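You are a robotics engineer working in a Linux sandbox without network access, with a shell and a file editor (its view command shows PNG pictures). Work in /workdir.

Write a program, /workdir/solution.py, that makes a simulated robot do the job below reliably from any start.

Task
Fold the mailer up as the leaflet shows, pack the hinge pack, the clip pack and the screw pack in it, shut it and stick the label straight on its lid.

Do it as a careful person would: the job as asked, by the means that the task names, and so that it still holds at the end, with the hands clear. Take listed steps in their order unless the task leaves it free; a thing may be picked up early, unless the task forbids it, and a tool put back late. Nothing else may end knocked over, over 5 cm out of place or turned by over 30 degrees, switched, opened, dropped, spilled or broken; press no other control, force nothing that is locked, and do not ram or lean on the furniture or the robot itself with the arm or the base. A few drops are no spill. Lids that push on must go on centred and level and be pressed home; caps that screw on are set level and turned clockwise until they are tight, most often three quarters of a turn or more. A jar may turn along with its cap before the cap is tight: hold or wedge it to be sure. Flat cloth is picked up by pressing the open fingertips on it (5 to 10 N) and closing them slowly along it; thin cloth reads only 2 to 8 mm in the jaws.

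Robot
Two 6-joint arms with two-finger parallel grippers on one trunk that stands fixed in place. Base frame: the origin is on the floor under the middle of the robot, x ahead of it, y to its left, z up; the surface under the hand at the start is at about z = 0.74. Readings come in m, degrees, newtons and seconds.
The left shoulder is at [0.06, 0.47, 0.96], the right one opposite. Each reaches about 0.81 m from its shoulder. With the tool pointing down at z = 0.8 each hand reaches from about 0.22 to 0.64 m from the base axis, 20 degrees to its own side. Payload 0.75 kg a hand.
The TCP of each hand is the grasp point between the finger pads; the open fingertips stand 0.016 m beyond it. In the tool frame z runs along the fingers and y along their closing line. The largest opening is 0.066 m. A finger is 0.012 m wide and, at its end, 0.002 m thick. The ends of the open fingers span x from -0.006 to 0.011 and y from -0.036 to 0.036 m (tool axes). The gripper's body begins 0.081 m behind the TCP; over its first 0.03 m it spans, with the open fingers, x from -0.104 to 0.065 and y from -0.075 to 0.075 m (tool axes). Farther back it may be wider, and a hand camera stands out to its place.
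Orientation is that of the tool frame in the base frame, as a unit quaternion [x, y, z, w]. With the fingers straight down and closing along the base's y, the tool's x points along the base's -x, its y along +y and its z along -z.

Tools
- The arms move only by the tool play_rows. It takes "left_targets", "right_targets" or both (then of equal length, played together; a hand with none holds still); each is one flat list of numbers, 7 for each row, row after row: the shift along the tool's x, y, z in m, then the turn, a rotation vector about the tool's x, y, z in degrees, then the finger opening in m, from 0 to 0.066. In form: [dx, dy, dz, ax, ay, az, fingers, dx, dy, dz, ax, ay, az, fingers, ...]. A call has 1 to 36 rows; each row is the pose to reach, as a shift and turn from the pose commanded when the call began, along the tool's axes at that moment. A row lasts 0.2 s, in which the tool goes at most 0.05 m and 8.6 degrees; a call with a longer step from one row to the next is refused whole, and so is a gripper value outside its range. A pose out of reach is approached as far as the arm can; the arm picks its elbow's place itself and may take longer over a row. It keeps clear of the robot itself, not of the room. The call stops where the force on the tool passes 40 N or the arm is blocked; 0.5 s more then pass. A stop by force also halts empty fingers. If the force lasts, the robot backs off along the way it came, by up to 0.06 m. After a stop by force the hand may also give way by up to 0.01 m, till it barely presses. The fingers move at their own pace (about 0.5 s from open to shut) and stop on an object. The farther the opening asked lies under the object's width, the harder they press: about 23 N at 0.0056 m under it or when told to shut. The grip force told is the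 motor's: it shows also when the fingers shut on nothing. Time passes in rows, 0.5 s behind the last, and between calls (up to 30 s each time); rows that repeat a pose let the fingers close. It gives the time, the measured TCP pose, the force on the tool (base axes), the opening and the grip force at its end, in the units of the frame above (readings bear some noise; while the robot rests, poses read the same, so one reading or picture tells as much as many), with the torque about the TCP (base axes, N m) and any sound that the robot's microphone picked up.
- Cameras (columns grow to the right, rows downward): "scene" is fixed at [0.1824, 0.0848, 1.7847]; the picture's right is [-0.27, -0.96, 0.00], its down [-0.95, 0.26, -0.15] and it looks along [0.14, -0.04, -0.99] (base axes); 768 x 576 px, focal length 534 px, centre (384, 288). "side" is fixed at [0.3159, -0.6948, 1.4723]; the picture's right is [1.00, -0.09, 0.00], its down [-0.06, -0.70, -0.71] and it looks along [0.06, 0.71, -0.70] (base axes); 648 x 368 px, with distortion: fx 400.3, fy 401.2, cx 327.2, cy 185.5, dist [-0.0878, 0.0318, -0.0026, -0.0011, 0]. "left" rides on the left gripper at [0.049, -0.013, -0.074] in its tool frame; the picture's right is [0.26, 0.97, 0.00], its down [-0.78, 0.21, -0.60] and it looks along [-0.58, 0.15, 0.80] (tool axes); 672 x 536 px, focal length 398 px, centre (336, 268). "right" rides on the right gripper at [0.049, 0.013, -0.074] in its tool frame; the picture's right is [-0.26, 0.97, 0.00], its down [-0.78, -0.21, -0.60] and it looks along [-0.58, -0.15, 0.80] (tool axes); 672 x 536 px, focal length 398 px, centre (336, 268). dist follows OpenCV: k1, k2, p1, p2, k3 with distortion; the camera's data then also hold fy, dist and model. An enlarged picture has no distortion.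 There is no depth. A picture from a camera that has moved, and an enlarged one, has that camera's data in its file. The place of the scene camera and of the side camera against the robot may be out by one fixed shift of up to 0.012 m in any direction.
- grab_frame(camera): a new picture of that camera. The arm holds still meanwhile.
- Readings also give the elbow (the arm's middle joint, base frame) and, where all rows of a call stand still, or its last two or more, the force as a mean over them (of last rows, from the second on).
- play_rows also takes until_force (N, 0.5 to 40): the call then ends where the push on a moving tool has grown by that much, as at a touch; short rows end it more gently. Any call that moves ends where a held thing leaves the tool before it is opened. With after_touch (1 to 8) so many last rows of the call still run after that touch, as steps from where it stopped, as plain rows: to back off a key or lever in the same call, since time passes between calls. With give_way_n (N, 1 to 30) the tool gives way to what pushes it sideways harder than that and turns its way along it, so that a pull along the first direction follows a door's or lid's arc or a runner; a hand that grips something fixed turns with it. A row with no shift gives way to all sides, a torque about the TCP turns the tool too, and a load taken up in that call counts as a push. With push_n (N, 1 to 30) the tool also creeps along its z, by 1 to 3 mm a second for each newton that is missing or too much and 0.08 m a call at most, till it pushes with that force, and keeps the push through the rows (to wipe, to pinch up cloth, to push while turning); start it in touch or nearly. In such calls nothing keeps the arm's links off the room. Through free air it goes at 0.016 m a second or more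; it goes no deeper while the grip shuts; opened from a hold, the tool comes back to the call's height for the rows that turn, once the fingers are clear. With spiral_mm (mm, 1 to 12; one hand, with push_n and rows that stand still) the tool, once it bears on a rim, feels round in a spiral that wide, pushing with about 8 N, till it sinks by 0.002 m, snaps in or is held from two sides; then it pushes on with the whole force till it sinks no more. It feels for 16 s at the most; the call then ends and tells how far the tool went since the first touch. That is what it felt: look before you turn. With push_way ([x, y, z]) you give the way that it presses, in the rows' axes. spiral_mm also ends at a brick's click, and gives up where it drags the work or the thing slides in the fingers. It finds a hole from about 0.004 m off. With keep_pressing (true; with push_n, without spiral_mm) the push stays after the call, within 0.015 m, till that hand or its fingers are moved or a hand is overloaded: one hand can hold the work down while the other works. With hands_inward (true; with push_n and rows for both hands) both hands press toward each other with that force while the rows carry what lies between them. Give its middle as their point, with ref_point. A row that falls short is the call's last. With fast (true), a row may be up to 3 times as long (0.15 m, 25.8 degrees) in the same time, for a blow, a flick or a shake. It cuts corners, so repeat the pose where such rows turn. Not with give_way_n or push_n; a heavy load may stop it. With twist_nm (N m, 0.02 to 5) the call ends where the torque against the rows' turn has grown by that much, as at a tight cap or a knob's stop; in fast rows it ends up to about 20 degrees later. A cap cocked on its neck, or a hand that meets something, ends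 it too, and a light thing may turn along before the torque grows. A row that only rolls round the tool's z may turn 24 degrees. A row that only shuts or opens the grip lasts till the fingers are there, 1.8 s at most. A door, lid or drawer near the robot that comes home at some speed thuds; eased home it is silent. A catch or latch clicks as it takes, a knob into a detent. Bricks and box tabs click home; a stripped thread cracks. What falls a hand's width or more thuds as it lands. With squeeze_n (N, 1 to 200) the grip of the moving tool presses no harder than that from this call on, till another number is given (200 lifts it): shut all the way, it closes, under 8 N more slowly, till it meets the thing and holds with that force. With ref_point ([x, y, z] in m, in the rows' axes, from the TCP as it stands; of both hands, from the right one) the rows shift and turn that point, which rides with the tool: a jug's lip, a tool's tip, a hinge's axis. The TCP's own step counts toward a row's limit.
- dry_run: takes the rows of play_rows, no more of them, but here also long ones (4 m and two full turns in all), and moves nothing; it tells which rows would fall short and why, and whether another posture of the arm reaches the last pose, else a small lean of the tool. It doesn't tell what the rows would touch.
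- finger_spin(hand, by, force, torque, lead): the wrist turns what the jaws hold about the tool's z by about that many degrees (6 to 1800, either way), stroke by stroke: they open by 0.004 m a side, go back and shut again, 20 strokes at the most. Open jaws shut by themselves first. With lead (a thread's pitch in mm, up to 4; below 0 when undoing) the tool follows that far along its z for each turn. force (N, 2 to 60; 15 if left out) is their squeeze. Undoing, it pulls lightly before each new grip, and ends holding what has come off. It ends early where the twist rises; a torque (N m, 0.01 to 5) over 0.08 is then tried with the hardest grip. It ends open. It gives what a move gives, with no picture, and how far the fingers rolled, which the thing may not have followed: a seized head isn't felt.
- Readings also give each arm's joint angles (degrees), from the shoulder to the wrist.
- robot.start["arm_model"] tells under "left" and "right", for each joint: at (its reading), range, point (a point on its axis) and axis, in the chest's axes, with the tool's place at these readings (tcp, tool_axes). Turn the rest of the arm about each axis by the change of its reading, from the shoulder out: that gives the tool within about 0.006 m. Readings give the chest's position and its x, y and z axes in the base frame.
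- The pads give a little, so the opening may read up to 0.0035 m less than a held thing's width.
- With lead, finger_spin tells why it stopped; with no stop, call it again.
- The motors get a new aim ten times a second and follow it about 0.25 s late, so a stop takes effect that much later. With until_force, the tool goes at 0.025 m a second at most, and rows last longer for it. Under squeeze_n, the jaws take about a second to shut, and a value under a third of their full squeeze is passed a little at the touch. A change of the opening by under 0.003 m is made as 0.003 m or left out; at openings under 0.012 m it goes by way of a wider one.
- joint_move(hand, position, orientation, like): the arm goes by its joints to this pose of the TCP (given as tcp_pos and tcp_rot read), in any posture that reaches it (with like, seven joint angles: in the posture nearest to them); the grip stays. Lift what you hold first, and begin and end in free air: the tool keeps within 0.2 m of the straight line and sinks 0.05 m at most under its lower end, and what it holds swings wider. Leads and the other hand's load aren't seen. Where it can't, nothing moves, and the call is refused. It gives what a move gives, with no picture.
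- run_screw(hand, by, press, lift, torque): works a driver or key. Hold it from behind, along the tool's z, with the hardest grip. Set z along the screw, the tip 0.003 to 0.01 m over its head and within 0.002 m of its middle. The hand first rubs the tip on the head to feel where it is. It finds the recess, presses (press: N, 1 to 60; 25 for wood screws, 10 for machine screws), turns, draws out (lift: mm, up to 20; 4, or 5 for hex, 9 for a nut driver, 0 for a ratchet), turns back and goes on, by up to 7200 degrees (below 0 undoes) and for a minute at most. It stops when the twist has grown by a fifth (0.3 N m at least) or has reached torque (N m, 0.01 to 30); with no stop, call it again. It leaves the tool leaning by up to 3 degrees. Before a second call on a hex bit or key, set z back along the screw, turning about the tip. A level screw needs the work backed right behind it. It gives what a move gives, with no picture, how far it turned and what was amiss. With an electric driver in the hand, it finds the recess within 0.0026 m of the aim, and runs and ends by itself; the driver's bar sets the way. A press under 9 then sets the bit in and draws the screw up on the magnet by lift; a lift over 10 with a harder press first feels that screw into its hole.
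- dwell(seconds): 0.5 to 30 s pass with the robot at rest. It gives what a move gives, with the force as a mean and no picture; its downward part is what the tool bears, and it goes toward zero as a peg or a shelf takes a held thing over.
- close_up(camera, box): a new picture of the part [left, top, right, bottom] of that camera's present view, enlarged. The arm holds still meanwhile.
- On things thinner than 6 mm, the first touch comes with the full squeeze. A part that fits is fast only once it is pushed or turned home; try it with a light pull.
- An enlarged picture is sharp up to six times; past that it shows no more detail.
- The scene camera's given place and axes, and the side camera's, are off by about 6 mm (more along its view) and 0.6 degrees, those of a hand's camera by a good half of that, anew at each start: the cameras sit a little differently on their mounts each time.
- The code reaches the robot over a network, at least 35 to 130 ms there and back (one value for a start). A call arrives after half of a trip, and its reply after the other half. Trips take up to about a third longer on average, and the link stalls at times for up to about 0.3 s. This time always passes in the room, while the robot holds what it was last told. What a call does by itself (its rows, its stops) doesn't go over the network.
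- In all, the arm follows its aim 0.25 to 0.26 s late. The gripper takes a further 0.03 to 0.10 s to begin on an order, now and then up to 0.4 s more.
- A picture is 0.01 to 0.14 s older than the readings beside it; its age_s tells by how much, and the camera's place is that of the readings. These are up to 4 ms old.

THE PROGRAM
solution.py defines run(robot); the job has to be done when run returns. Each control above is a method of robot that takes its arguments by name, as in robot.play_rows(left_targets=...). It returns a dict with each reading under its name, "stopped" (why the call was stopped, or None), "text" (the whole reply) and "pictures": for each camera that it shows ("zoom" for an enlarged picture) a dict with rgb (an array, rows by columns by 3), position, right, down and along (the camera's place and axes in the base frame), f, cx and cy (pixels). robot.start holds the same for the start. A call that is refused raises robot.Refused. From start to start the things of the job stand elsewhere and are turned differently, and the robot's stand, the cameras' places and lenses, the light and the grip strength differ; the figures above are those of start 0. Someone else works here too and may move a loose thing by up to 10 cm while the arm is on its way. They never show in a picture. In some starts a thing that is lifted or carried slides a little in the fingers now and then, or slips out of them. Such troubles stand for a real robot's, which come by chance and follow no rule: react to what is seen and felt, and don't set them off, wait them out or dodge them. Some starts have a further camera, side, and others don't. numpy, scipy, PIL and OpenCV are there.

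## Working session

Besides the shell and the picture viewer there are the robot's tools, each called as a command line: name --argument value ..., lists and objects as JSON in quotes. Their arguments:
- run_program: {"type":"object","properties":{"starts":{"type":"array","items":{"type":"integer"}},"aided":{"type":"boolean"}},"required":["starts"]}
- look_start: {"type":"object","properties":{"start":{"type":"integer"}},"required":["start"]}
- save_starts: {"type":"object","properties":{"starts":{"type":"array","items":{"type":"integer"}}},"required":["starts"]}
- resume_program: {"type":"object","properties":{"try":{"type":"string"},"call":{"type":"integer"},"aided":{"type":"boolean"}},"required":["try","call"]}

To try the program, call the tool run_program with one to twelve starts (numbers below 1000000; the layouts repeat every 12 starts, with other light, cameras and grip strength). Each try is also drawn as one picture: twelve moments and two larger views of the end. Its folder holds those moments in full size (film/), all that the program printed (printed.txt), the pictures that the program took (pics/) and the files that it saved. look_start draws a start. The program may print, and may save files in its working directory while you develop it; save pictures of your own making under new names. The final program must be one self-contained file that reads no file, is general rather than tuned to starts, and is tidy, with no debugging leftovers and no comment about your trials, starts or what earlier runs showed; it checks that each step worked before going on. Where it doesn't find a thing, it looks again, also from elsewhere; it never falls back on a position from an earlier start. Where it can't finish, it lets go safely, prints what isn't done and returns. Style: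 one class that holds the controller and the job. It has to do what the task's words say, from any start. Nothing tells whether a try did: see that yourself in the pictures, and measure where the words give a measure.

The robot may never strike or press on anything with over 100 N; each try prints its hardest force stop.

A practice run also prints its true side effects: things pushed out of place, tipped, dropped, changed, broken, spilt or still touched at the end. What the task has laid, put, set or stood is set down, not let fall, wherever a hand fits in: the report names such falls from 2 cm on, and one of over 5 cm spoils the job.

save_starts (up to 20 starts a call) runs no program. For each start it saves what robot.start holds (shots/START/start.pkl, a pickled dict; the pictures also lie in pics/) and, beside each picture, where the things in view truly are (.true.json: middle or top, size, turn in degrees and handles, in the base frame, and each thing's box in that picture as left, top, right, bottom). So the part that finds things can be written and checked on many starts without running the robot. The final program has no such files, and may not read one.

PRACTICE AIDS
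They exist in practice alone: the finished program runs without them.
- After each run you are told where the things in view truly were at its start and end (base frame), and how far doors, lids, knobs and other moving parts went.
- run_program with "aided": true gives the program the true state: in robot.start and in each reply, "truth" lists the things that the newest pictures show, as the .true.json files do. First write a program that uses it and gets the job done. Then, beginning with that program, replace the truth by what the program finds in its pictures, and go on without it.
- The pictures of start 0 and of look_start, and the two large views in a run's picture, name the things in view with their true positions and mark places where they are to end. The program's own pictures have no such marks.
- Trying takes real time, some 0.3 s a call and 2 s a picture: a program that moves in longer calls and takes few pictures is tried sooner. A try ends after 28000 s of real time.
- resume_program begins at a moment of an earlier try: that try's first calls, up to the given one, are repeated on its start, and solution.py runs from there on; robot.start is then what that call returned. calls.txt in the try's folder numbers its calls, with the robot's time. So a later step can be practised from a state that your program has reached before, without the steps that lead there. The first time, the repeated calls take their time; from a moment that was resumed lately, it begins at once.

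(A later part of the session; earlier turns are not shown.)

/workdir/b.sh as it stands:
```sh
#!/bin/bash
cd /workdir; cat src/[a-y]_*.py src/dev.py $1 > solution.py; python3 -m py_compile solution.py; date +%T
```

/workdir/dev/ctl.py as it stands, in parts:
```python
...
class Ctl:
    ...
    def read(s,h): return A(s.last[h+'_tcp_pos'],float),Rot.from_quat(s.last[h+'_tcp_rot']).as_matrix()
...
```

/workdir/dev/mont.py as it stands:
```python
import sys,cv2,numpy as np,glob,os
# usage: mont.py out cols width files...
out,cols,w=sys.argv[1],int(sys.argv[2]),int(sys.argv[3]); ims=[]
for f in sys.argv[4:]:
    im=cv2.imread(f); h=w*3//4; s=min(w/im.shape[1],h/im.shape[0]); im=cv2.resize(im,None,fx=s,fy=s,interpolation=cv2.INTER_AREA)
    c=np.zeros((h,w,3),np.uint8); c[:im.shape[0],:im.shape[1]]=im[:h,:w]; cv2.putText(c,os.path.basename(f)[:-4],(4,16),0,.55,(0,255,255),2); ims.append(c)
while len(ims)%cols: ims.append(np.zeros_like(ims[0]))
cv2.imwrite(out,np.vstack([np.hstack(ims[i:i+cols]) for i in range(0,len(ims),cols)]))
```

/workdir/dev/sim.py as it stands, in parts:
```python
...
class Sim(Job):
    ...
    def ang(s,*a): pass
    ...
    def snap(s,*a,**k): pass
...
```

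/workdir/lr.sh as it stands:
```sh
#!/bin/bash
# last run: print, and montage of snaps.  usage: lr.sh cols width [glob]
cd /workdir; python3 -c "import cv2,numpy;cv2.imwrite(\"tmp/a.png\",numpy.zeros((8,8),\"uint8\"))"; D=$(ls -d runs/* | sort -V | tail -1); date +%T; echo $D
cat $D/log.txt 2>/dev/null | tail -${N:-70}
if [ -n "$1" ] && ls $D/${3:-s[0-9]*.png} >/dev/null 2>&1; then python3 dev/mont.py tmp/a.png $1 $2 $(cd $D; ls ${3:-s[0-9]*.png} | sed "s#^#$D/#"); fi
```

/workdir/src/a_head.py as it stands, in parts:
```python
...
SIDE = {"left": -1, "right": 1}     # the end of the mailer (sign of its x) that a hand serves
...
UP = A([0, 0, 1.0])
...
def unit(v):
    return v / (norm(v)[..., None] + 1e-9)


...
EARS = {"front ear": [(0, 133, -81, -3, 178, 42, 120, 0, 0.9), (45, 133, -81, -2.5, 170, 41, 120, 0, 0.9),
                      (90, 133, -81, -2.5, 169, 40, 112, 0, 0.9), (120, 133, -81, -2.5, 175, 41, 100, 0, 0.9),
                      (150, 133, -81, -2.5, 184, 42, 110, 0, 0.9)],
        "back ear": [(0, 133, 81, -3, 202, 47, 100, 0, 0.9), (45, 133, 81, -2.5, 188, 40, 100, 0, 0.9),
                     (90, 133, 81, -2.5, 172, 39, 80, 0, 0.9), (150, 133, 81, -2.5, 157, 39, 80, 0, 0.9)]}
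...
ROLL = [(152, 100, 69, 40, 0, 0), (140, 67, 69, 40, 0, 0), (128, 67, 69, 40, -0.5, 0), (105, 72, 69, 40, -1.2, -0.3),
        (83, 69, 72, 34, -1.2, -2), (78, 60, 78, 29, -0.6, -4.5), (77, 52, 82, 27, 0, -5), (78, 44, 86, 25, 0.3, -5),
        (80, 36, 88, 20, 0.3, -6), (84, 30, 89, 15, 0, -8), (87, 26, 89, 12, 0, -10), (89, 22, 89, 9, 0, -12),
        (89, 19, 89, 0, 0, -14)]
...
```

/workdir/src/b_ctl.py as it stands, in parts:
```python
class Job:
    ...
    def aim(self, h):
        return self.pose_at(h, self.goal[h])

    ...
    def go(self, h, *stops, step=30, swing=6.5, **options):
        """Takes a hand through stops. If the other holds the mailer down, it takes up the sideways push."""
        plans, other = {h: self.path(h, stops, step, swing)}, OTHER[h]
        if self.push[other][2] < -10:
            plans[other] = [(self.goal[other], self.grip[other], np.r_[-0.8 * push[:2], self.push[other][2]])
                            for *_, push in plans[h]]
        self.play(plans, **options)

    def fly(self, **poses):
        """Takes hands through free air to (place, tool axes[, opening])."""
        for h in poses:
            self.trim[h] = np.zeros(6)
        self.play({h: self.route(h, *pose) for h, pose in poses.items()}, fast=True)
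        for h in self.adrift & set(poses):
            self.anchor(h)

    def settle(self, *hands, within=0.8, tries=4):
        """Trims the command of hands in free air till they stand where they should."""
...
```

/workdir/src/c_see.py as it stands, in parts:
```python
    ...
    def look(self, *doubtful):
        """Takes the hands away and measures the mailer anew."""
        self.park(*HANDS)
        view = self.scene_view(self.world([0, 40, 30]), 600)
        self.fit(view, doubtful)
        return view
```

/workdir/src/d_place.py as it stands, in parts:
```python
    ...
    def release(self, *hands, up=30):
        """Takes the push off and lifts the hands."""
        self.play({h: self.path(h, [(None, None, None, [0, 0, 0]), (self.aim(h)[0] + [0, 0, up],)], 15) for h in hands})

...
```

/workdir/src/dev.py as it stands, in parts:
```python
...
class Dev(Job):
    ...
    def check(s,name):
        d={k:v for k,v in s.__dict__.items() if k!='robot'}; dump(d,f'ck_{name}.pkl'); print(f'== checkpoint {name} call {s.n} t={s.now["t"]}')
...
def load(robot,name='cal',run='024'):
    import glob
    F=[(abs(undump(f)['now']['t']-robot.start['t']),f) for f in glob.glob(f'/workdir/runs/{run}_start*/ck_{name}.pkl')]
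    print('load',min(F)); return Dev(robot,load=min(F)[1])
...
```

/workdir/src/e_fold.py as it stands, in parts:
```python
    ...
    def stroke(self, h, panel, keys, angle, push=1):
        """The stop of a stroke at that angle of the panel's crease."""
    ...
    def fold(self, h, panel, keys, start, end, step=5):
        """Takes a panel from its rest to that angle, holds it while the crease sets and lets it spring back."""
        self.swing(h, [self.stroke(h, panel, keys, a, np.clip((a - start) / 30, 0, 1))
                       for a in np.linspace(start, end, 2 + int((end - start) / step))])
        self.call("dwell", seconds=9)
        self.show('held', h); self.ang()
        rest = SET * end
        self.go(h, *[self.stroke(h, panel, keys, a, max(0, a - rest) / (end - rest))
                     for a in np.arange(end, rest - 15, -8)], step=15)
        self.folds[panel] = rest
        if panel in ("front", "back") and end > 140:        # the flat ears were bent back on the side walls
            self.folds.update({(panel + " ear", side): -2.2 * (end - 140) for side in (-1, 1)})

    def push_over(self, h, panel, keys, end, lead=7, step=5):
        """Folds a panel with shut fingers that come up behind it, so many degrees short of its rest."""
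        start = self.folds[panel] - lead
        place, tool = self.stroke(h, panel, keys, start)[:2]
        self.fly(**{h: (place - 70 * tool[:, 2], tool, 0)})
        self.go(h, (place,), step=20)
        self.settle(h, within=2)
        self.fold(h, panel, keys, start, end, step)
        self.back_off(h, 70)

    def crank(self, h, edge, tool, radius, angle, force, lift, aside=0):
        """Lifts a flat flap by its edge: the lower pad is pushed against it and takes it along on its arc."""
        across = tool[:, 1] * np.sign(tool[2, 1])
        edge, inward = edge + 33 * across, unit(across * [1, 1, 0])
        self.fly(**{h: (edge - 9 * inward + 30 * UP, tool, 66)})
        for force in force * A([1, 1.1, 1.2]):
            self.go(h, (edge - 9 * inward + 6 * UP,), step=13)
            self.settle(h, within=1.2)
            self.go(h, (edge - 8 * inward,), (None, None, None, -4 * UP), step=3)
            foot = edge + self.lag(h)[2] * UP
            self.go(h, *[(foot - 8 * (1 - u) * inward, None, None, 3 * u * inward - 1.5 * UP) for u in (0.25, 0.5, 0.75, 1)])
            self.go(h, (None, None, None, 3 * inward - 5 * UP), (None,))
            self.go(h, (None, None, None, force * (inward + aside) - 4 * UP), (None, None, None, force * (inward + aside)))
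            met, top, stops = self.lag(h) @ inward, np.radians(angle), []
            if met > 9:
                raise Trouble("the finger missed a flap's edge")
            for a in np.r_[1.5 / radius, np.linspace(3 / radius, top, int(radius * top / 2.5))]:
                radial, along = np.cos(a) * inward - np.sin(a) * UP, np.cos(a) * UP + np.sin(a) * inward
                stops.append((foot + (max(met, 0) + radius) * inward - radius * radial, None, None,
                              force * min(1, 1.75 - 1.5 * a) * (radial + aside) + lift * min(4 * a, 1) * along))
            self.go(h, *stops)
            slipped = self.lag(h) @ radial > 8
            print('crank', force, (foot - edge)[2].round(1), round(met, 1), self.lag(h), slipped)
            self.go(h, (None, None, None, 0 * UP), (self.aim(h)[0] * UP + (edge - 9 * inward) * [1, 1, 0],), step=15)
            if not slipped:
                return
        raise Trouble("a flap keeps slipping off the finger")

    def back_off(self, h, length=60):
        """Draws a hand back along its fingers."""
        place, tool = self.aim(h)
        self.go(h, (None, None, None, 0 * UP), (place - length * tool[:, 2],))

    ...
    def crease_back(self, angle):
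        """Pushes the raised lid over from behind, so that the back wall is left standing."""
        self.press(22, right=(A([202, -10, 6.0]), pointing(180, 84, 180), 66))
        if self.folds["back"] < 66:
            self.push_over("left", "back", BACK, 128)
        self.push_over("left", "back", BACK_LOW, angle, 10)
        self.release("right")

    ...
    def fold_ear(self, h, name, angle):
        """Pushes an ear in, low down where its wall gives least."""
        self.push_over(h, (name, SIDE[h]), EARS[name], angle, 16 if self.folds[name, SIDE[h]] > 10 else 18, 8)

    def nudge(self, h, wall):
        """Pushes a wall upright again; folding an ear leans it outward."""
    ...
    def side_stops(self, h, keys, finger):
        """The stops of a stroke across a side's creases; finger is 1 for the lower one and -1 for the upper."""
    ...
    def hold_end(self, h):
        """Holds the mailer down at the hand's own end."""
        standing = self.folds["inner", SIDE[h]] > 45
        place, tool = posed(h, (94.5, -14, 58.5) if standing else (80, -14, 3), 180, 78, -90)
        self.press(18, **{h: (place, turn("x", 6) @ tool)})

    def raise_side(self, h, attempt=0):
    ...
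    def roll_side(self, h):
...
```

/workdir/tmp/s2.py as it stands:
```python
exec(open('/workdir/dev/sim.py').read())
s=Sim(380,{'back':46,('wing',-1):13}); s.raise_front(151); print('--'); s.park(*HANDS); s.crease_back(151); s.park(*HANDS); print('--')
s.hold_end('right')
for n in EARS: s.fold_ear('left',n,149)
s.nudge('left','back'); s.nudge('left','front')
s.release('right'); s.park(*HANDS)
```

resume_program --try "053_start4" --call 206 --aided true

```text
start 4: the program ran to its end; ended at 439 s after 89 calls; force stops 0; side effects: pk mailer is still touched; picture: runs/057_start4/film.png
truly, at the start (base frame, m): mailer middle [0.445, 0.052, 0.741], turned 132.0 degrees; hinge pack middle [0.326, 0.297, 0.748], turned 48.0 degrees; mailer inside top [0.442, 0.049, 0.743], turned 132.0 degrees; clip pack middle [0.466, 0.257, 0.748], turned -32.0 degrees; screw pack middle [0.52, 0.369, 0.748], turned -151.0 degrees; label middle [0.499, -0.4, 0.815], turned -89.0 degrees; mailer right inner wall middle [0.32, 0.191, 0.741], turned to 0.0 degrees (shut 90.0, open 0.0); mailer right wall top middle [0.34, 0.169, 0.741], turned to 0.0 degrees (shut 90.0, open 0.0); mailer lid middle [0.324, -0.056, 0.741], turned to -0.0 degrees (shut 90.0, open 0.0); mailer right outer wall middle [0.361, 0.146, 0.741], turned to -0.0 degrees (shut 90.0, open 0.0); mailer back wall middle [0.384, -0.002, 0.741], turned to -0.0 degrees (shut 90.0, open 0.0); mailer right front ear middle [0.425, 0.194, 0.741], turned to -0.0 degrees (shut 90.0, open 0.0); mailer left lid wing middle [0.395, -0.136, 0.741], turned to 0.0 degrees (shut 90.0, open 0.0); mailer tuck flap middle [0.268, -0.107, 0.741], turned to -0.0 degrees (shut 90.0, open 0.0); mailer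 left back ear middle [0.464, -0.09, 0.741], turned to 0.0 degrees (shut 90.0, open 0.0); mailer right lid wing middle [0.252, 0.023, 0.741], turned to 0.0 degrees (shut 90.0, open 0.0)
truly, at the end (base frame, m): mailer middle [0.389, -0.018, 0.741], turned -92.0 degrees; hinge pack middle [0.326, 0.297, 0.748], turned 48.0 degrees; mailer inside top [0.393, -0.018, 0.743], turned -92.0 degrees; clip pack middle [0.466, 0.257, 0.748], turned -32.0 degrees; screw pack middle [0.52, 0.369, 0.748], turned -151.0 degrees; label middle [0.499, -0.4, 0.815], turned -89.0 degrees; mailer left back ear middle [0.444, 0.098, 0.768], turned to 8.9 degrees (shut 90.0, open 0.0); mailer right outer wall middle [0.384, -0.144, 0.742], turned to 0.8 degrees (shut 90.0, open 0.0); mailer left wall top middle [0.395, 0.139, 0.742], turned to 1.3 degrees (shut 90.0, open 0.0); mailer right front ear middle [0.315, -0.131, 0.765], turned to -27.3 degrees (shut 90.0, open 0.0); mailer left outer wall middle [0.394, 0.108, 0.742], turned to 0.1 degrees (shut 90.0, open 0.0); mailer left inner wall middle [0.396, 0.169, 0.742], turned to -0.0 degrees (shut 90.0, open 0.0); mailer right wall top middle [0.383, -0.175, 0.742], turned to -0.1 degrees (shut 90.0, open 0.0); mailer left lid wing middle [0.443, 0.087, 0.85], turned to 11.2 degrees (shut 90.0, open 0.0); mailer right back ear middle [0.443, -0.138, 0.768], turned to -12.1 degrees (shut 90.0, open 0.0); mailer left front ear middle [0.356, 0.075, 0.772], turned to 97.3 degrees (shut 90.0, open 0.0)
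truly, parts that move: mailer right inner wall turns from 90 (shut) to 0 (open) degrees: 0 at the start, 0 to 0.1 on the way, 0.1 at the end; mailer right wall top turns from 90 (shut) to 0 (open) degrees: 0 at the start, -0.1 to 0 on the way, -0.1 at the end; mailer lid turns from 90 (shut) to 0 (open) degrees: -0 at the start, -0 to 7.9 on the way, 1.5 at the end; mailer right outer wall turns from 90 (shut) to 0 (open) degrees: -0 at the start, -0 to 0.8 on the way, 0.8 at the end; mailer back wall turns from 90 (shut) to 0 (open) degrees: -0 at the start, -0 to 147.5 on the way, 86.2 at the end; mailer right front ear turns from 90 (shut) to 0 (open) degrees: -0 at the start, -52.1 to -0 on the way, -27.3 at the end; mailer left lid wing turns from 90 (shut) to 0 (open) degrees: 0 at the start, 0 to 29.2 on the way, 11.2 at the end; mailer tuck flap turns from 90 (shut) to 0 (open) degrees: -0 at the start, -0 to 0.1 on the way, 0.1 at the end
```

```bash
cd /workdir && N=100 ./lr.sh 3 640
```

```text
09:17:08
runs/057_start4
load (0.0999999999999659, '/workdir/runs/053_start4/ck_brought.pkl')
crank 6.5 -0.8 1.2 [-0.6  -2.09 -0.  ] False
  ## cranked box [-5.  3.  1.] 1 tilt 0  bw=45 fw=17
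  more 5.7 2.0
  more 4.1 3.5
  more 3.2 4.7
  more 2.8 5
held t=314.2 l p=[36.5  7.3 35.1] err=[ 1.1 -0.8 -1. ] rot=[ 0.4  0.4 -0.7] op=65.9
  ##  box [-5.  3.  1.] 1 tilt 0  bw=45 fw=153 Lfe=-52 Rfe=-52
  ## front box [-5.  2.  1.] 0 tilt 0  Lfe=-27 Rfe=-27
     fit 0.99 [386.7 -16.2] -91.5 front=92 back=45 frontEL=-26(-27) frontER=-26(-27) wingL=13
== checkpoint front call 244 t=322.9
held t=358.1 l p=[-81.6 -31.4 101.9] err=[-1.6 -1.2 -0.1] rot=[ 0.5  0.6 -0.7] op=0.0
  ##  box [-5.  2.  2.] 0 tilt 0  Lfe=-27 Llidwing=11 lid=5 Rfe=-27
  more 13.4 2.9
  more 8.7 4.8
  more 4.3 5
held t=382.8 l p=[-69.2  -8.7  40.9] err=[ 0.8 -4.7  3.8] rot=[ 2.8  1.4 -3.2] op=0.0
  ##  box [-5. -2.  2.] 2 tilt 0  bw=148 Lbe=-27 Lfe=-27 Llidwing=11 lid=7
  ## back box [-5.  3.  1.] 0 tilt 0  Lfe=-27 Llidwing=11 Rfe=-27
     fit 0.978 [382.2 -15.8] -90.2 front=92 back=88 frontEL=-26(-27) frontER=-26(-27) backEL=-24 backER=-24 wingL=13(11)
== checkpoint walls call 274 t=391.9
held t=422.8 l p=[-64.3 -32.5  28. ] err=[ 1.1 -2.2  0.4] rot=[ 0.3  0.1 -0.5] op=0.0
  ##  box [ 0. 10.  1.] -3 tilt 0  fw=77 Lbe=-12 Lfe=163 Rbe=-12 Rfe=-27
STOP 295 stopped in row 18 (left hand): the arm was blocked (hand on something outside); the commanded pose is now the measured one
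Traceback (most recent call last):
  File "solution.py", line 1155, in run
    try: main(robot)
         ~~~~^^^^^^^
  File "solution.py", line 1191, in main
    for n in EARS: j.fold_ear('left',n,149)
                   ~~~~~~~~~~^^^^^^^^^^^^^^
  File "solution.py", line 1041, in fold_ear
    self.push_over(h, (name, SIDE[h]), EARS[name], angle, 16 if self.folds[name, SIDE[h]] > 10 else 18, 8)
    ~~~~~~~~~~~~~~^^^^^^^^^^^^^^^^^^^^^^^^^^^^^^^^^^^^^^^^^^^^^^^^^^^^^^^^^^^^^^^^^^^^^^^^^^^^^^^^^^^^^^^^
  File "solution.py", line 962, in push_over
    self.fold(h, panel, keys, start, end, step)
    ~~~~~~~~~^^^^^^^^^^^^^^^^^^^^^^^^^^^^^^^^^^
  File "solution.py", line 944, in fold
    self.swing(h, [self.stroke(h, panel, keys, a, np.clip((a - start) / 30, 0, 1))
    ~~~~~~~~~~^^^^^^^^^^^^^^^^^^^^^^^^^^^^^^^^^^^^^^^^^^^^^^^^^^^^^^^^^^^^^^^^^^^^
  File "solution.py", line 923, in swing
    self.go(h, *stops, step=10)
    ~~~~~~~^^^^^^^^^^^^^^^^^^^^
  File "solution.py", line 498, in go
    self.play(plans, **options)
    ~~~~~~~~~^^^^^^^^^^^^^^^^^^
  File "solution.py", line 1128, in play
    try: super().play(plans,*a,**k)
         ~~~~~~~~~~~~^^^^^^^^^^^^^^
  File "solution.py", line 490, in play
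    raise Trouble(reply["stopped"] or "a hand fell short of its way")
<run_path>.Trouble: stopped in row 18 (left hand): the arm was blocked (hand on something outside); the commanded pose is now the measured one
```

```bash
cd /workdir && sed -n '274,296p' runs/057_start4/calls.txt | cut -c1-200; ls runs/057_start4/film runs/057_start4/pics | head -60
```

```text
274 392.1 s grab_frame
275 397.8 s play_rows
276 398.8 s play_rows
277 399.6 s play_rows
278 401.3 s play_rows
279 403.5 s play_rows
280 405.0 s play_rows
281 405.8 s play_rows
282 406.5 s play_rows
283 407.3 s play_rows
284 413.3 s play_rows
285 422.8 s dwell
286 422.9 s grab_frame
287 425.5 s play_rows
288 426.9 s play_rows
289 430.1 s play_rows
290 431.6 s play_rows
291 432.5 s play_rows
292 433.2 s play_rows
293 434.0 s play_rows
294 434.8 s play_rows
295 438.8 s play_rows
runs/057_start4/film:
00_180s.png
01_203s.png
02_230s.png
03_244s.png
04_264s.png
05_288s.png
06_314s.png
07_347s.png
08_383s.png
09_383s.png
10_413s.png
11_439s.png

runs/057_start4/pics:
241_scene.json
241_scene.png
260_scene.json
260_scene.png
275_scene.json
275_scene.png
280_zoom.json
280_zoom.png
281_scene.json
281_scene.png
296_scene.json
296_scene.png
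307_scene.json
307_scene.png
312_zoom.json
312_zoom.png
313_scene.json
313_scene.png
326_scene.json
326_scene.png
```

View /workdir/runs/057_start4/film.png

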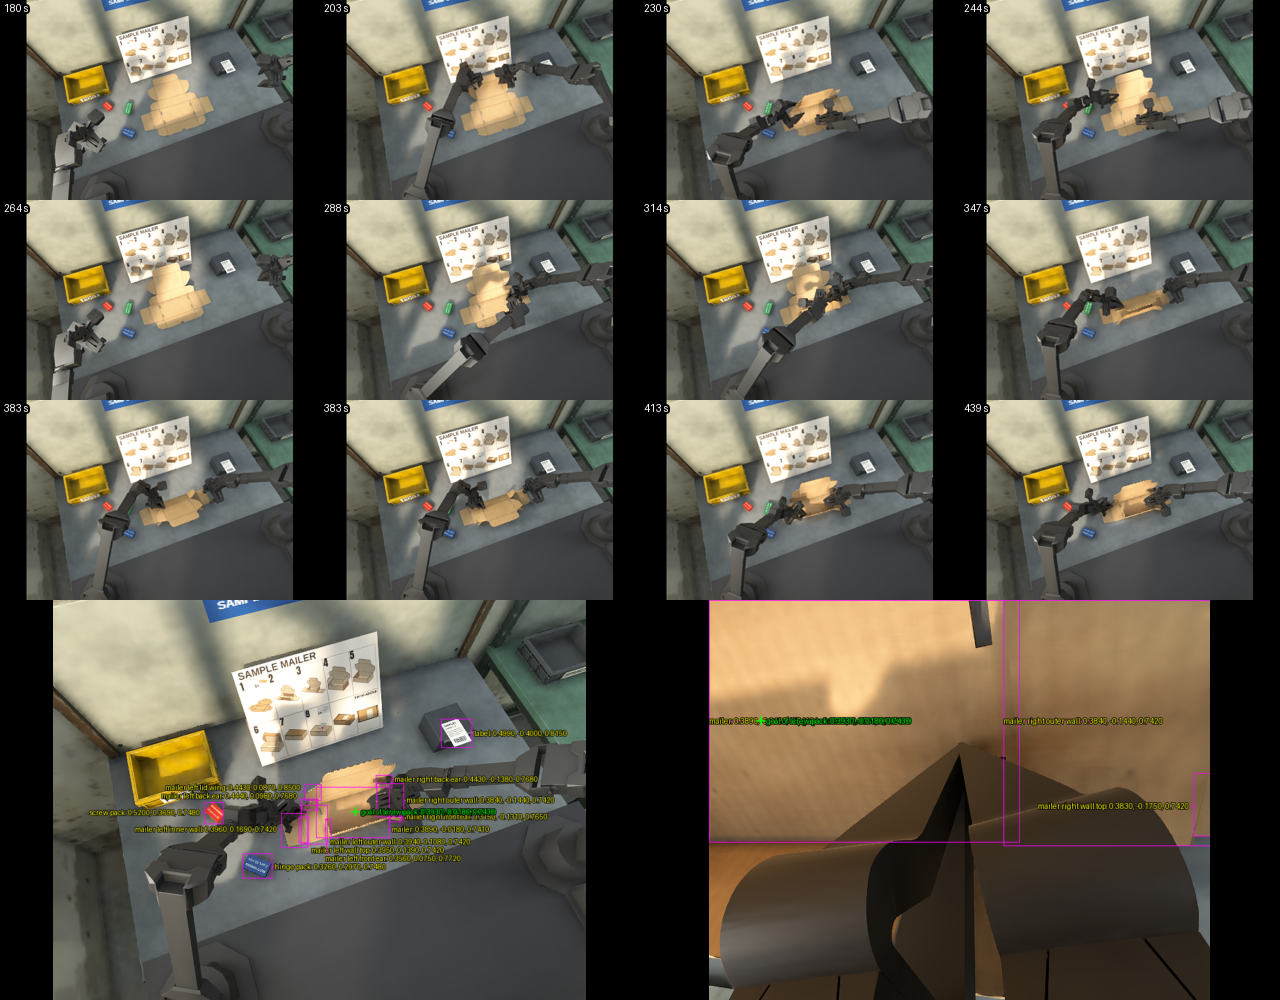

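```bash
cd /workdir; cat > dev/e24.py <<'E'
def main(robot):
    j=load(robot,'walls','057'); s=self=j; h='left'
    j.hold_end('right'); j.ang('held'); j.trace=1
    panel=('front ear',-1); keys=EARS['front ear']
    start = self.folds[panel] - 18
    place, tool = self.stroke(h, panel, keys, start)[:2]
    self.fly(**{h: (place - 70 * tool[:, 2], tool, 0)}); j.ang('flown')
    self.go(h, (place,), step=20); j.ang('in')
    self.settle(h, within=2); j.snap('start',size=300,at=(-110,-50,30))
    for a in range(-30,150,14):
        self.go(h,self.stroke(h, panel, keys, a, np.clip((a - start) / 30, 0, 1)),step=5); j.ang(a)
E
./b.sh dev/e24.py
```

```text
09:17:48
```

resume_program --try "057_start4" --call 274 --aided true

```text
start 4: the program ran to its end; ended at 421 s after 40 calls; force stops 0; side effects: pk mailer is still touched; pk mailer left front ear is still touched; picture: runs/058_start4/film.png
truly, at the start (base frame, m): mailer middle [0.445, 0.052, 0.741], turned 132.0 degrees; hinge pack middle [0.326, 0.297, 0.748], turned 48.0 degrees; mailer inside top [0.442, 0.049, 0.743], turned 132.0 degrees; clip pack middle [0.466, 0.257, 0.748], turned -32.0 degrees; screw pack middle [0.52, 0.369, 0.748], turned -151.0 degrees; label middle [0.499, -0.4, 0.815], turned -89.0 degrees; mailer right inner wall middle [0.32, 0.191, 0.741], turned to 0.0 degrees (shut 90.0, open 0.0); mailer right wall top middle [0.34, 0.169, 0.741], turned to 0.0 degrees (shut 90.0, open 0.0); mailer lid middle [0.324, -0.056, 0.741], turned to -0.0 degrees (shut 90.0, open 0.0); mailer right outer wall middle [0.361, 0.146, 0.741], turned to -0.0 degrees (shut 90.0, open 0.0); mailer back wall middle [0.384, -0.002, 0.741], turned to -0.0 degrees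 (shut 90.0, open 0.0); mailer right front ear middle [0.425, 0.194, 0.741], turned to -0.0 degrees (shut 90.0, open 0.0); mailer left lid wing middle [0.395, -0.136, 0.741], turned to 0.0 degrees (shut 90.0, open 0.0); mailer tuck flap middle [0.268, -0.107, 0.741], turned to -0.0 degrees (shut 90.0, open 0.0); mailer left back ear middle [0.464, -0.09, 0.741], turned to 0.0 degrees (shut 90.0, open 0.0); mailer right lid wing middle [0.252, 0.023, 0.741], turned to 0.0 degrees (shut 90.0, open 0.0)
truly, at the end (base frame, m): mailer middle [0.391, -0.016, 0.741], turned -93.0 degrees; hinge pack middle [0.326, 0.297, 0.748], turned 48.0 degrees; mailer inside top [0.395, -0.016, 0.743], turned -93.0 degrees; clip pack middle [0.466, 0.257, 0.748], turned -32.0 degrees; screw pack middle [0.52, 0.369, 0.748], turned -151.0 degrees; label middle [0.499, -0.4, 0.815], turned -89.0 degrees; mailer left front ear middle [0.349, 0.062, 0.77], turned to 145.8 degrees (shut 90.0, open 0.0); mailer right outer wall middle [0.385, -0.141, 0.742], turned to 0.1 degrees (shut 90.0, open 0.0); mailer right front ear middle [0.315, -0.128, 0.765], turned to -27.2 degrees (shut 90.0, open 0.0); mailer left outer wall middle [0.398, 0.11, 0.742], turned to 0.1 degrees (shut 90.0, open 0.0); mailer right wall top middle [0.383, -0.172, 0.742], turned to -0.1 degrees (shut 90.0, open 0.0); mailer left wall top middle [0.4, 0.141, 0.742], turned to 0.0 degrees (shut 90.0, open 0.0); mailer right back ear middle [0.446, -0.137, 0.767], turned to -12.1 degrees (shut 90.0, open 0.0); mailer front wall middle [0.332, -0.012, 0.768], turned to 77.7 degrees (shut 90.0, open 0.0); mailer left back ear middle [0.458, 0.099, 0.767], turned to -12.1 degrees (shut 90.0, open 0.0); mailer right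 inner wall middle [0.382, -0.203, 0.742], turned to 0.1 degrees (shut 90.0, open 0.0)
truly, parts that move: mailer right inner wall turns from 90 (shut) to 0 (open) degrees: 0 at the start, 0 to 0.1 on the way, 0.1 at the end; mailer right wall top turns from 90 (shut) to 0 (open) degrees: 0 at the start, -0.1 to 0 on the way, -0.1 at the end; mailer lid turns from 90 (shut) to 0 (open) degrees: -0 at the start, -0 to 7.9 on the way, 1.5 at the end; mailer right outer wall turns from 90 (shut) to 0 (open) degrees: -0 at the start, -0 to 0.1 on the way, 0.1 at the end; mailer back wall turns from 90 (shut) to 0 (open) degrees: -0 at the start, -0 to 147.5 on the way, 86.1 at the end; mailer right front ear turns from 90 (shut) to 0 (open) degrees: -0 at the start, -52.1 to -0 on the way, -27.2 at the end; mailer left lid wing turns from 90 (shut) to 0 (open) degrees: 0 at the start, 0 to 11.4 on the way, 11.2 at the end; mailer tuck flap turns from 90 (shut) to 0 (open) degrees: -0 at the start, -0 to 0.1 on the way, 0.1 at the end
```

```bash
cd /workdir && N=100 ./lr.sh 1 800
```

```text
09:21:31
runs/058_start4
load (0.20000000000004547, '/workdir/runs/057_start4/ck_walls.pkl')
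  ## held box [-5.  3.  1.] 1 tilt 0  bw=87 fw=91 lid=2 Rbe=-12 Rfe=-27
  ## flown box [-5.  3.  1.] 1 tilt 0  bw=87 fw=91 Lfe=-27 Rbe=-12 Rfe=-27
   283 t=404.9 l p=[-123.1  -84.9   28.5] e=[-3.9 -2.5 -1.1] F=[0. 0. 0.] op=0 | r p=[ 83.9 -12.3   1.4] e=[ 3.9  1.7 -1.6] F=[ -0.  -0. -18.] op=0
  ## in box [-1.  8.  2.] -2 tilt 0  fw=79 Lfe=-33 Rbe=-12 Rfe=-27
   285 t=405.7 l p=[-116.2  -80.3   29.3] e=[ 3.   2.1 -0.3] F=[0. 0. 0.] op=0 | r p=[ 84.2 -12.1   1.5] e=[ 4.2  1.9 -1.5] F=[ -0.  -0. -18.] op=0
   286 t=406.6 l p=[-115.8  -79.4   31.8] e=[3.4 3.  2.3] F=[0. 0. 0.] op=0 | r p=[ 84.2 -12.1   1.5] e=[ 4.2  1.9 -1.5] F=[ -0.  -0. -18.] op=0
   287 t=407.3 l p=[-117.9  -81.7   30.5] e=[1.3 0.7 0.9] F=[0. 0. 0.] op=0 | r p=[ 84.2 -12.1   1.5] e=[ 4.2  1.9 -1.5] F=[ -0.  -0. -18.] op=0
  ## start box [0. 9. 1.] -3 tilt 0  bw=86 fw=80 Lfe=-27 Rbe=-12 Rfe=-27
   289 t=408.4 l p=[-126.1  -74.1   30.6] e=[-0.4  1.6  1.3] F=[-0.2  0.4 -0. ] op=0 | r p=[ 84.2 -12.1   1.5] e=[ 4.2  1.9 -1.5] F=[  0.2  -0.3 -18. ] op=0
  ## -30 box [0. 9. 1.] -3 tilt 0  fw=80 Lfe=-24 Rbe=-12 Rfe=-27
   291 t=409.4 l p=[-130.7  -65.1   30. ] e=[-0.4  2.5  1. ] F=[-0.2  0.8 -0. ] op=0 | r p=[ 84.2 -12.1   1.5] e=[ 4.2  1.9 -1.5] F=[  0.2  -0.7 -18. ] op=0
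  ## -16 box [0. 9. 1.] -3 tilt 0  fw=80 Lfe=-11 Rbe=-12 Rfe=-27
   293 t=410.5 l p=[-134.6  -55.5   27.7] e=[-1.8  3.2 -1. ] F=[-0.   0.9 -0. ] op=0 | r p=[ 84.3 -12.2   1.5] e=[ 4.3  1.8 -1.5] F=[  0.   -0.7 -18. ] op=0
  ## -2 box [0. 9. 1.] -3 tilt 0  fw=80 Lfe=-2 Rbe=-12 Rfe=-27
   295 t=411.5 l p=[-134.8  -46.4   26.9] e=[-1.7  3.1 -1.4] F=[ 0.2  0.9 -0. ] op=0 | r p=[ 84.2 -12.2   1.5] e=[ 4.2  1.8 -1.5] F=[ -0.1  -0.7 -18. ] op=0
  ## 12 box [0. 9. 1.] -3 tilt 0  fw=82 Lfe=6 Rbe=-12 Rfe=-27
   297 t=412.6 l p=[-133.7  -37.1   26.8] e=[-2.7  3.2 -1.2] F=[ 0.4  0.8 -0. ] op=0 | r p=[ 84.2 -12.2   1.5] e=[ 4.2  1.8 -1.5] F=[ -0.3  -0.6 -18. ] op=0
  ## 26 box [0. 9. 1.] -3 tilt 0  fw=82 Lfe=15 Rbe=-12 Rfe=-27
   299 t=413.6 l p=[-127.9  -30.    26.8] e=[-1.   2.  -0.9] F=[ 0.6  0.7 -0. ] op=0 | r p=[ 84.1 -12.1   1.5] e=[ 4.1  1.9 -1.5] F=[ -0.5  -0.6 -18. ] op=0
  ## 40 box [0. 9. 1.] -3 tilt 0  fw=83 Lfe=26 Rbe=-12 Rfe=-27
   301 t=414.7 l p=[-121.8  -23.9   26.2] e=[-1.   1.1 -1.3] F=[ 0.7  0.5 -0. ] op=0 | r p=[ 84.1 -12.1   1.5] e=[ 4.1  1.9 -1.5] F=[ -0.6  -0.4 -18. ] op=0
  ## 54 box [0. 9. 1.] -3 tilt 0  fw=84 Lbe=-12 Lfe=36 Rbe=-12 Rfe=-27
   303 t=415.7 l p=[-114.3  -20.9   26.1] e=[-1.  -1.2 -1.1] F=[ 0.8  0.3 -0. ] op=0 | r p=[ 84.1 -12.2   1.6] e=[ 4.1  1.8 -1.4] F=[ -0.7  -0.3 -18. ] op=0
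  ## 68 box [0. 9. 1.] -3 tilt 0  fw=84 Lbe=-12 Lfe=48 Rbe=-12 Rfe=-27
   305 t=416.7 l p=[-106.   -16.9   25.3] e=[-1.3 -0.5 -1.8] F=[ 0.9  0.1 -0. ] op=0 | r p=[ 84.2 -12.2   1.6] e=[ 4.2  1.8 -1.4] F=[ -0.7  -0.1 -18. ] op=0
  ## 82 box [0. 9. 1.] -3 tilt 0  fw=86 Lbe=-12 Lfe=63 Rbe=-12 Rfe=-27
   307 t=417.8 l p=[-97.1 -16.3  25.1] e=[-1.5 -1.  -1.9] F=[ 0.9 -0.1  0. ] op=0 | r p=[ 84.2 -12.2   1.6] e=[ 4.2  1.8 -1.4] F=[ -0.7   0.1 -18. ] op=0
  ## 96 box [0. 9. 1.] -3 tilt 0  fw=86 Lbe=-12 Lfe=84 Rbe=-12 Rfe=-27
   309 t=418.8 l p=[-86.8 -16.8  26.1] e=[-0.3 -0.4 -1. ] F=[ 0.8 -0.3  0. ] op=0 | r p=[ 84.2 -12.1   1.5] e=[ 4.2  1.9 -1.5] F=[ -0.7   0.2 -18. ] op=0
  ## 110 box [0. 9. 1.] -3 tilt 0  fw=84 Lbe=-12 Lfe=109 Rbe=-12 Rfe=-27
   311 t=419.9 l p=[-77.7 -20.2  26. ] e=[ 0.1 -0.6 -1.2] F=[ 0.7 -0.5  0. ] op=0 | r p=[ 84.2 -12.2   1.5] e=[ 4.2  1.8 -1.5] F=[ -0.6   0.4 -18. ] op=0
  ## 124 box [0. 9. 1.] -3 tilt 0  fw=80 Lbe=-12 Lfe=130 Rbe=-12 Rfe=-27
   313 t=420.9 l p=[-70.8 -25.7  27.1] e=[-0.5 -0.7 -0.3] F=[ 0.6 -0.7  0. ] op=0 | r p=[ 84.2 -12.2   1.5] e=[ 4.2  1.8 -1.5] F=[ -0.5   0.5 -18. ] op=0
  ## 138 box [0. 9. 1.] -3 tilt 0  fw=78 Lbe=-12 Lfe=146 Rbe=-12 Rfe=-27
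```

```bash
cd /workdir && python3 - <<'E'
p='src/e_fold.py'; s=open(p).read()
a=s.index('    def push_over'); b=s.index('    def crank(self')
s=s[:a]+'''    def push_over(self, h, panel, keys, end, lead, step=5):
        """Folds a panel with shut fingers that come up behind it from `lead` away."""
        start = self.folds[panel] - 4
        place, tool, _, push = self.stroke(h, panel, keys, start)
        place = place - lead * unit(push)
        self.fly(**{h: (place - 70 * tool[:, 2], tool, 0)})
        self.go(h, (place,), step=20)
        self.settle(h, within=2.5)
        self.fold(h, panel, keys, start, end, step)
        self.back_off(h, 70)

'''+s[b:]
s=s.replace('BACK, 128)','BACK, 128, 7)').replace('BACK_LOW, angle, 10)','BACK_LOW, angle, 8)').replace('angle, 16 if self.folds[name, SIDE[h]] > 10 else 18, 8)','angle, 10 if self.folds[name, SIDE[h]] > 10 else 24, 8)')
s=s.replace('-2.2 * (end - 140)','-20.0')
open(p,'w').write(s)
E
python3 tmp/s2.py | cut -c1-200 | tail -18
cat > dev/e22.py <<'E'
def main(robot):
    j=load(robot,'walls','057'); s=j
    j.folds.update({(n,m):-20 for n in EARS for m in (-1,1)})
    j.hold_end('right')
    for n in EARS: j.fold_ear('left',n,149)
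    j.check('ears')
    j.nudge('left','back'); j.ang('after'); j.nudge('left','front'); j.ang('after'); j.check('nudged')
    j.raise_side('left'); j.ang('rest'); j.check('raised')
    j.trace=1; j.roll_side('left'); j.trace=0
    j.release('right',up=80); j.folds.update({(k,-1):90 for k in('outer','top','inner')})
    j.look(); j.check('left')
E
./b.sh dev/e22.py
```

```text
--
fly<push_over:960<crease_back:1019 l:leaflet=12.0(rail,7/7) [ 14.  62.  66.  87.  80. -83.]
go<push_over:961<crease_back:1019 l:leaflet=13.1(rail,1/4) l:joint=5(1,4/4) l:wingL=-0.6(f-51,4/4) l:lid=6.4(f-15,4/4) [ 21.  65.  61.  91.  75. -81.] [ 36.  29. 112.   8.  36. 120.]
go<swing:923<fold:944 l:lid=0.6(f-15,33/37) l:wingL=-1.5(f-21,2/37) l:joint=6(1,1/37) [  34.   34.  100.   70.   60. -125.] [ 36.  29. 112.   8.  36. 120.]
go<fold:949<fold:18 l:lid=1.1(f-15,2/17) l:wingL=-1.5(f-15,2/17) [ 22.  58.  67.  85.  81. -91.] [ 36.  29. 112.   8.  36. 120.]
go<swing:923<fold:944 l:lid=-1.3(f-15,2/17) l:wingL=-1.3(f-15,2/17) [ 34.  56.  68.  52.  78. -84.] [ 36.  29. 112.   8.  36. 120.]
go<fold:949<fold:18 l:lid=1.8(f-15,8/10) l:wingL=1.8(f-15,8/10) [ 27.  59.  60.  63.  79. -78.] [ 36.  29. 112.   8.  36. 120.]
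--
press:827<hold_end:1068<<module>:3 r:front=6.5(f+63,1/6) r:frontER=6.9(f+60,1/6) [  49.   36.  100.    6.   31. -136.]
go<swing:923<fold:944 l:wingL=5.9(d405,25/25) l:front=7.5(f+33,25/25) [ 41.  37. 109.  90.  36. -22.] [  49.   36.  100.    6.   31. -136.]
go<fold:949<fold:18 l:front=7.5(f+33,1/10) l:wingL=5.9(d405,1/10) [ 38.  33. 121. 115.  34. -34.] [  49.   36.  100.    6.   31. -136.]
go<swing:923<fold:944 l:wingL=4.5(f-78,25/25) l:frontEL=7.7(f+27,22/25) [ 43.  38. 110. 130.  25. -68.] [  49.   36.  100.    6.   31. -136.]
go<fold:949<fold:18 l:wingL=4.5(f-78,1/10) l:frontEL=7.7(f+27,4/10) [ 33.  38. 110.  94.  39. -51.] [  49.   36.  100.    6.   31. -136.]
go<nudge:1049<<module>:5 l:lid=-1.5(f-15,12/15) l:wingL=-1.4(f-27,13/15) [ 30.  58.  60.  57.  81. -77.] [  49.   36.  100.    6.   31. -136.]
go<nudge:1051<<module>:5 l:lid=1.5(f-15,1/4) l:wingL=1.5(f-15,1/4) [ 26.  61.  59.  66.  77. -78.] [  49.   36.  100.    6.   31. -136.]
go<nudge:1049<<module>:5 l:front=4.6(f-15,13/15) [ 62.  34.  92. -18.  48.  74.] [  49.   36.  100.    6.   31. -136.]
go<nudge:1051<<module>:5 l:front=6.3(f+15,1/4) [ 65.  33.  95. -19.  47.  78.] [  49.   36.  100.    6.   31. -136.]
release:837<<module>:6 r:front=6.5(f+63,1/7) r:frontER=6.9(f+60,1/7) [  49.   32.  100.    6.   36. -135.]
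09:22:07
```

resume_program --try "057_start4" --call 274 --aided true

```text
start 4: the program ran to its end; ended at 528 s after 67 calls; force stops 0; side effects: none; picture: runs/059_start4/film.png
truly, at the start (base frame, m): mailer middle [0.445, 0.052, 0.741], turned 132.0 degrees; hinge pack middle [0.326, 0.297, 0.748], turned 48.0 degrees; mailer inside top [0.442, 0.049, 0.743], turned 132.0 degrees; clip pack middle [0.466, 0.257, 0.748], turned -32.0 degrees; screw pack middle [0.52, 0.369, 0.748], turned -151.0 degrees; label middle [0.499, -0.4, 0.815], turned -89.0 degrees; mailer right inner wall middle [0.32, 0.191, 0.741], turned to 0.0 degrees (shut 90.0, open 0.0); mailer right wall top middle [0.34, 0.169, 0.741], turned to 0.0 degrees (shut 90.0, open 0.0); mailer lid middle [0.324, -0.056, 0.741], turned to -0.0 degrees (shut 90.0, open 0.0); mailer right outer wall middle [0.361, 0.146, 0.741], turned to -0.0 degrees (shut 90.0, open 0.0); mailer back wall middle [0.384, -0.002, 0.741], turned to -0.0 degrees (shut 90.0, open 0.0); mailer right front ear middle [0.425, 0.194, 0.741], turned to -0.0 degrees (shut 90.0, open 0.0); mailer left lid wing middle [0.395, -0.136, 0.741], turned to 0.0 degrees (shut 90.0, open 0.0); mailer tuck flap middle [0.268, -0.107, 0.741], turned to -0.0 degrees (shut 90.0, open 0.0); mailer left back ear middle [0.464, -0.09, 0.741], turned to 0.0 degrees (shut 90.0, open 0.0); mailer right lid wing middle [0.252, 0.023, 0.741], turned to 0.0 degrees (shut 90.0, open 0.0)
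truly, at the end (base frame, m): mailer middle [0.386, -0.013, 0.741], turned -91.0 degrees; hinge pack middle [0.326, 0.297, 0.748], turned 48.0 degrees; mailer inside top [0.39, -0.013, 0.743], turned -91.0 degrees; clip pack middle [0.466, 0.257, 0.748], turned -32.0 degrees; screw pack middle [0.52, 0.369, 0.748], turned -151.0 degrees; label middle [0.499, -0.4, 0.815], turned -89.0 degrees; label feeder middle [0.539, -0.399, 0.777], turned -89.0 degrees; mailer right inner wall middle [0.384, -0.2, 0.742], turned to 0.1 degrees (shut 90.0, open 0.0); mailer right lid wing middle [0.446, -0.121, 0.85], turned to 0.1 degrees (shut 90.0, open 0.0); mailer right wall top middle [0.384, -0.17, 0.742], turned to -0.1 degrees (shut 90.0, open 0.0); mailer right front ear middle [0.319, -0.128, 0.767], turned to -27.3 degrees (shut 90.0, open 0.0); mailer left wall top middle [0.388, 0.119, 0.787], turned to 57.2 degrees (shut 90.0, open 0.0); mailer right outer wall middle [0.384, -0.139, 0.742], turned to 0.2 degrees (shut 90.0, open 0.0); mailer left inner wall middle [0.387, 0.096, 0.807], turned to 34.6 degrees (shut 90.0, open 0.0); mailer left lid wing middle [0.445, 0.093, 0.85], turned to 10.0 degrees (shut 90.0, open 0.0); mailer right back ear middle [0.445, -0.132, 0.767], turned to -12.1 degrees (shut 90.0, open 0.0)
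truly, parts that move: mailer right inner wall turns from 90 (shut) to 0 (open) degrees: 0 at the start, 0 to 0.1 on the way, 0.1 at the end; mailer right wall top turns from 90 (shut) to 0 (open) degrees: 0 at the start, -0.1 to 0 on the way, -0.1 at the end; mailer lid turns from 90 (shut) to 0 (open) degrees: -0 at the start, -0 to 1.5 on the way, 1.3 at the end; mailer right outer wall turns from 90 (shut) to 0 (open) degrees: -0 at the start, -0 to 0.2 on the way, 0.2 at the end; mailer back wall turns from 90 (shut) to 0 (open) degrees: -0 at the start, -0 to 92.6 on the way, 87.5 at the end; mailer right front ear turns from 90 (shut) to 0 (open) degrees: -0 at the start, -27.3 to -0 on the way, -27.3 at the end; mailer left lid wing turns from 90 (shut) to 0 (open) degrees: 0 at the start, 0 to 11.2 on the way, 10 at the end; mailer tuck flap turns from 90 (shut) to 0 (open) degrees: -0 at the start, -0 to 0.1 on the way, 0.1 at the end
```

```bash
cd /workdir && N=100 ./lr.sh 3 640
```

```text
09:25:36
runs/059_start4
load (0.20000000000004547, '/workdir/runs/057_start4/ck_walls.pkl')
  more -2.3 -0.3
  more -3.1 -0.6
  more -2.6 -0.9
  more -2.4 -1.2
held t=422.9 l p=[-63.4 -28.1  28.2] err=[2.  2.2 0.5] rot=[ 0.2 -0.5 -0.4] op=0.0
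  ##  box [-4.  3.  1.] 0 tilt 0  fw=81 Lbe=-12 Lfe=143 Rbe=-12 Rfe=-27
held t=447.0 l p=[-66.3  33.6  27.7] err=[-0.8  1.2 -1.7] rot=[0.  0.1 0.6] op=0.0
  ##  box [-4.  2.  1.] 0 tilt 0  bw=76 fw=81 Lbe=142 Lfe=84 Llidwing=11 Rfe=-27
== checkpoint ears call 296 t=451.1
nudged t=458.1 l p=[-70.7  50.6  70.4] err=[-0.7  2.2  1. ] rot=[ 0.4 -0.3 -0. ] op=0.0
  ##  box [-4. -0.  1.] 1 tilt 0  bw=93 fw=81 Lbe=84 Llidwing=11 lid=1 Rbe=-12 Rfe=-27
  ## after box [-4. -0.  1.] 1 tilt 0  bw=88 fw=81 Lbe=84 Llidwing=11 Rbe=-12 Rfe=-27
nudged t=470.9 l p=[-73.3 -59.9  46. ] err=[ 2.7 -7.8 -1.7] rot=[-0.4  0.5 -0.7] op=0.0
  ##  box [-4.  2.  1.] 1 tilt 0  bw=88 fw=92 Lbe=84 Lfe=84 Rbe=-12 Rfe=-27
  ## after box [-4.  2.  1.] 0 tilt 0  bw=88 fw=91 Lfe=84 lid=1 Rbe=-12 Rfe=-27
== checkpoint nudged call 308 t=473.5
crank 4.0 -0.2 -1.1 [ 0.49 -2.03 -0.5 ] False
  ## cranked box [-4.  2.  1.] 1 tilt 0  fw=91 Lfe=84 Liw=-1 Lwt=9 Rbe=-12 Rfe=-27
  ## raised box [-2.  3.  1.] -1 tilt 0  fw=89 Lbe=90 Lfe=90 Liw=14 Low=90 Lwt=91 Rbe=-12 Rfe=-27
  ## rest box [-2.  3.  1.] -1 tilt 0  fw=89 Lfe=85 Liw=4 Llidwing=10 Lwt=52 Rbe=-12 Rfe=-27
== checkpoint raised call 323 t=507.7
   325 t=513.5 l p=[-87.5 -18.9  43.9] e=[ 2.9 -1.9  0.7] F=[-0.3  0.  -5. ] op=27 | r p=[ 83.1 -16.2   1.4] e=[ 3.1 -2.2 -1.6] F=[  0.2  -0.  -18. ] op=0
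  ##  box [-2.  3.  1.] -1 tilt 0  fw=88 Lbe=94 Lfe=90 Liw=36 Low=90 Lwt=98 Rbe=-12 Rfe=-27
   327 t=514.8 l p=[-88.8 -20.2  32.4] e=[ 1.2 -3.2 -3.3] F=[-0.3  0.  -6. ] op=20 | r p=[ 83.1 -16.2   1.4] e=[ 3.1 -2.2 -1.6] F=[  0.2  -0.  -18. ] op=0
  ##  box [-2.  3.  1.] -1 tilt 0  fw=88 Lbe=90 Lfe=89 Liw=61 Low=89 Lwt=98 Rbe=-12 Rfe=-27
   329 t=515.8 l p=[-87.8 -20.3  31.4] e=[ 3.7 -3.3  1.6] F=[ 0.  0. -8.] op=18 | r p=[ 83.1 -16.2   1.4] e=[ 3.1 -2.2 -1.6] F=[ -0.  -0. -18.] op=0
  ##  box [-2.  3.  1.] -1 tilt 0  fw=88 Lbe=89 Lfe=89 Liw=62 Low=89 Lwt=98 Rbe=-12 Rfe=-27
   331 t=517.4 l p=[-87.  -20.1  27.5] e=[ 6.  -3.1  1.6] F=[  0.   0. -10.] op=19 | r p=[ 83.  -16.1   1.4] e=[ 3.  -2.1 -1.6] F=[ -0.  -0. -18.] op=0
  ##  box [-2.  3.  1.] -1 tilt 0  fw=88 Lbe=89 Lfe=89 Liw=62 Low=89 Lwt=98 Rbe=-12 Rfe=-27
   333 t=518.9 l p=[-86.2 -20.4  23.6] e=[ 7.3 -3.4  1.6] F=[  0.   0. -12.] op=21 | r p=[ 83.  -16.2   1.4] e=[ 3.  -2.2 -1.6] F=[ -0.  -0. -18.] op=0
  ##  box [-2.  3.  1.] -1 tilt 0  fw=88 Lbe=89 Lfe=89 Liw=62 Low=89 Lwt=98 Rbe=-12 Rfe=-27
   335 t=520.5 l p=[-85.1 -20.8  17.1] e=[ 3.9 -3.8 -1.9] F=[  0.   0. -14.] op=23 | r p=[ 83.1 -16.2   1.4] e=[ 3.1 -2.2 -1.6] F=[ -0.  -0. -18.] op=0
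  ##  box [-2.  3.  1.] -1 tilt 0  fw=88 Lbe=89 Lfe=89 Liw=62 Low=89 Lwt=98 Rbe=-12 Rfe=-27
   337 t=522.5 l p=[-85.6 -21.1  78.8] e=[ 3.4 -4.1 -0.2] F=[0. 0. 0.] op=30 | r p=[ 83.2 -16.3   1.4] e=[ 3.2 -2.3 -1.6] F=[ -0.  -0. -18.] op=0
  ## look box [-5.  3.  1.] 1 tilt 0  Liw=35 Llidwing=10 Lwt=57 Rbe=-12 Rfe=-27
     fit 0.984 [383.  -18.2] -91.6 front=90 back=86 frontEL=89 frontER=-20(-27) backEL=89 backER=-20(-12) wingL=13(10) outerL=90 topL=90(57) innerL=90(35)
== checkpoint left call 341 t=527.7
```

```bash
cd /workdir; cat > dev/e23.py <<'E'
def main(robot):
    j=load(robot,'raised','059'); s=self=j; h='left'
    j.trace=1
    R=ROLL[:7]+[(76,44,86,26,0.3,-4),(74,30,88,27,0.3,-4),(71,12,89,30,0.3,-4),(72,12,89,28,0,0)]
    stops = self.side_stops(h, R, -1)
    self.fly(**{h: stops[0][:3]})
    self.go(h, *stops[1:8], step=7); self.ang()
    for st in stops[8:]:
        self.go(h, st, step=4); self.ang()
    for x,o in ((78,21),(83,16),(87,12),(89,9),(89,6)):
        st=self.side_stops(h, [(x,12,89,o,0,0)], -1)[0]
        self.go(h, st,(None,), squeeze_n=20); self.ang()
    self.go(h,(None,None,0),(None,),squeeze_n=5); self.ang()
    for f in (6,12,16):
        self.go(h,(None,None,0,-f*UP),(None,)); self.ang()
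    self.go(h, (None, None, 30, 0 * UP), (None,), (self.aim(h)[0] + 70 * UP,))
    j.trace=0
    j.release('right',up=80); j.folds.update({(k,-1):90 for k in('outer','top','inner')})
    j.look(); j.check('left')
E
./b.sh dev/e23.py
```

```text
09:26:32
```

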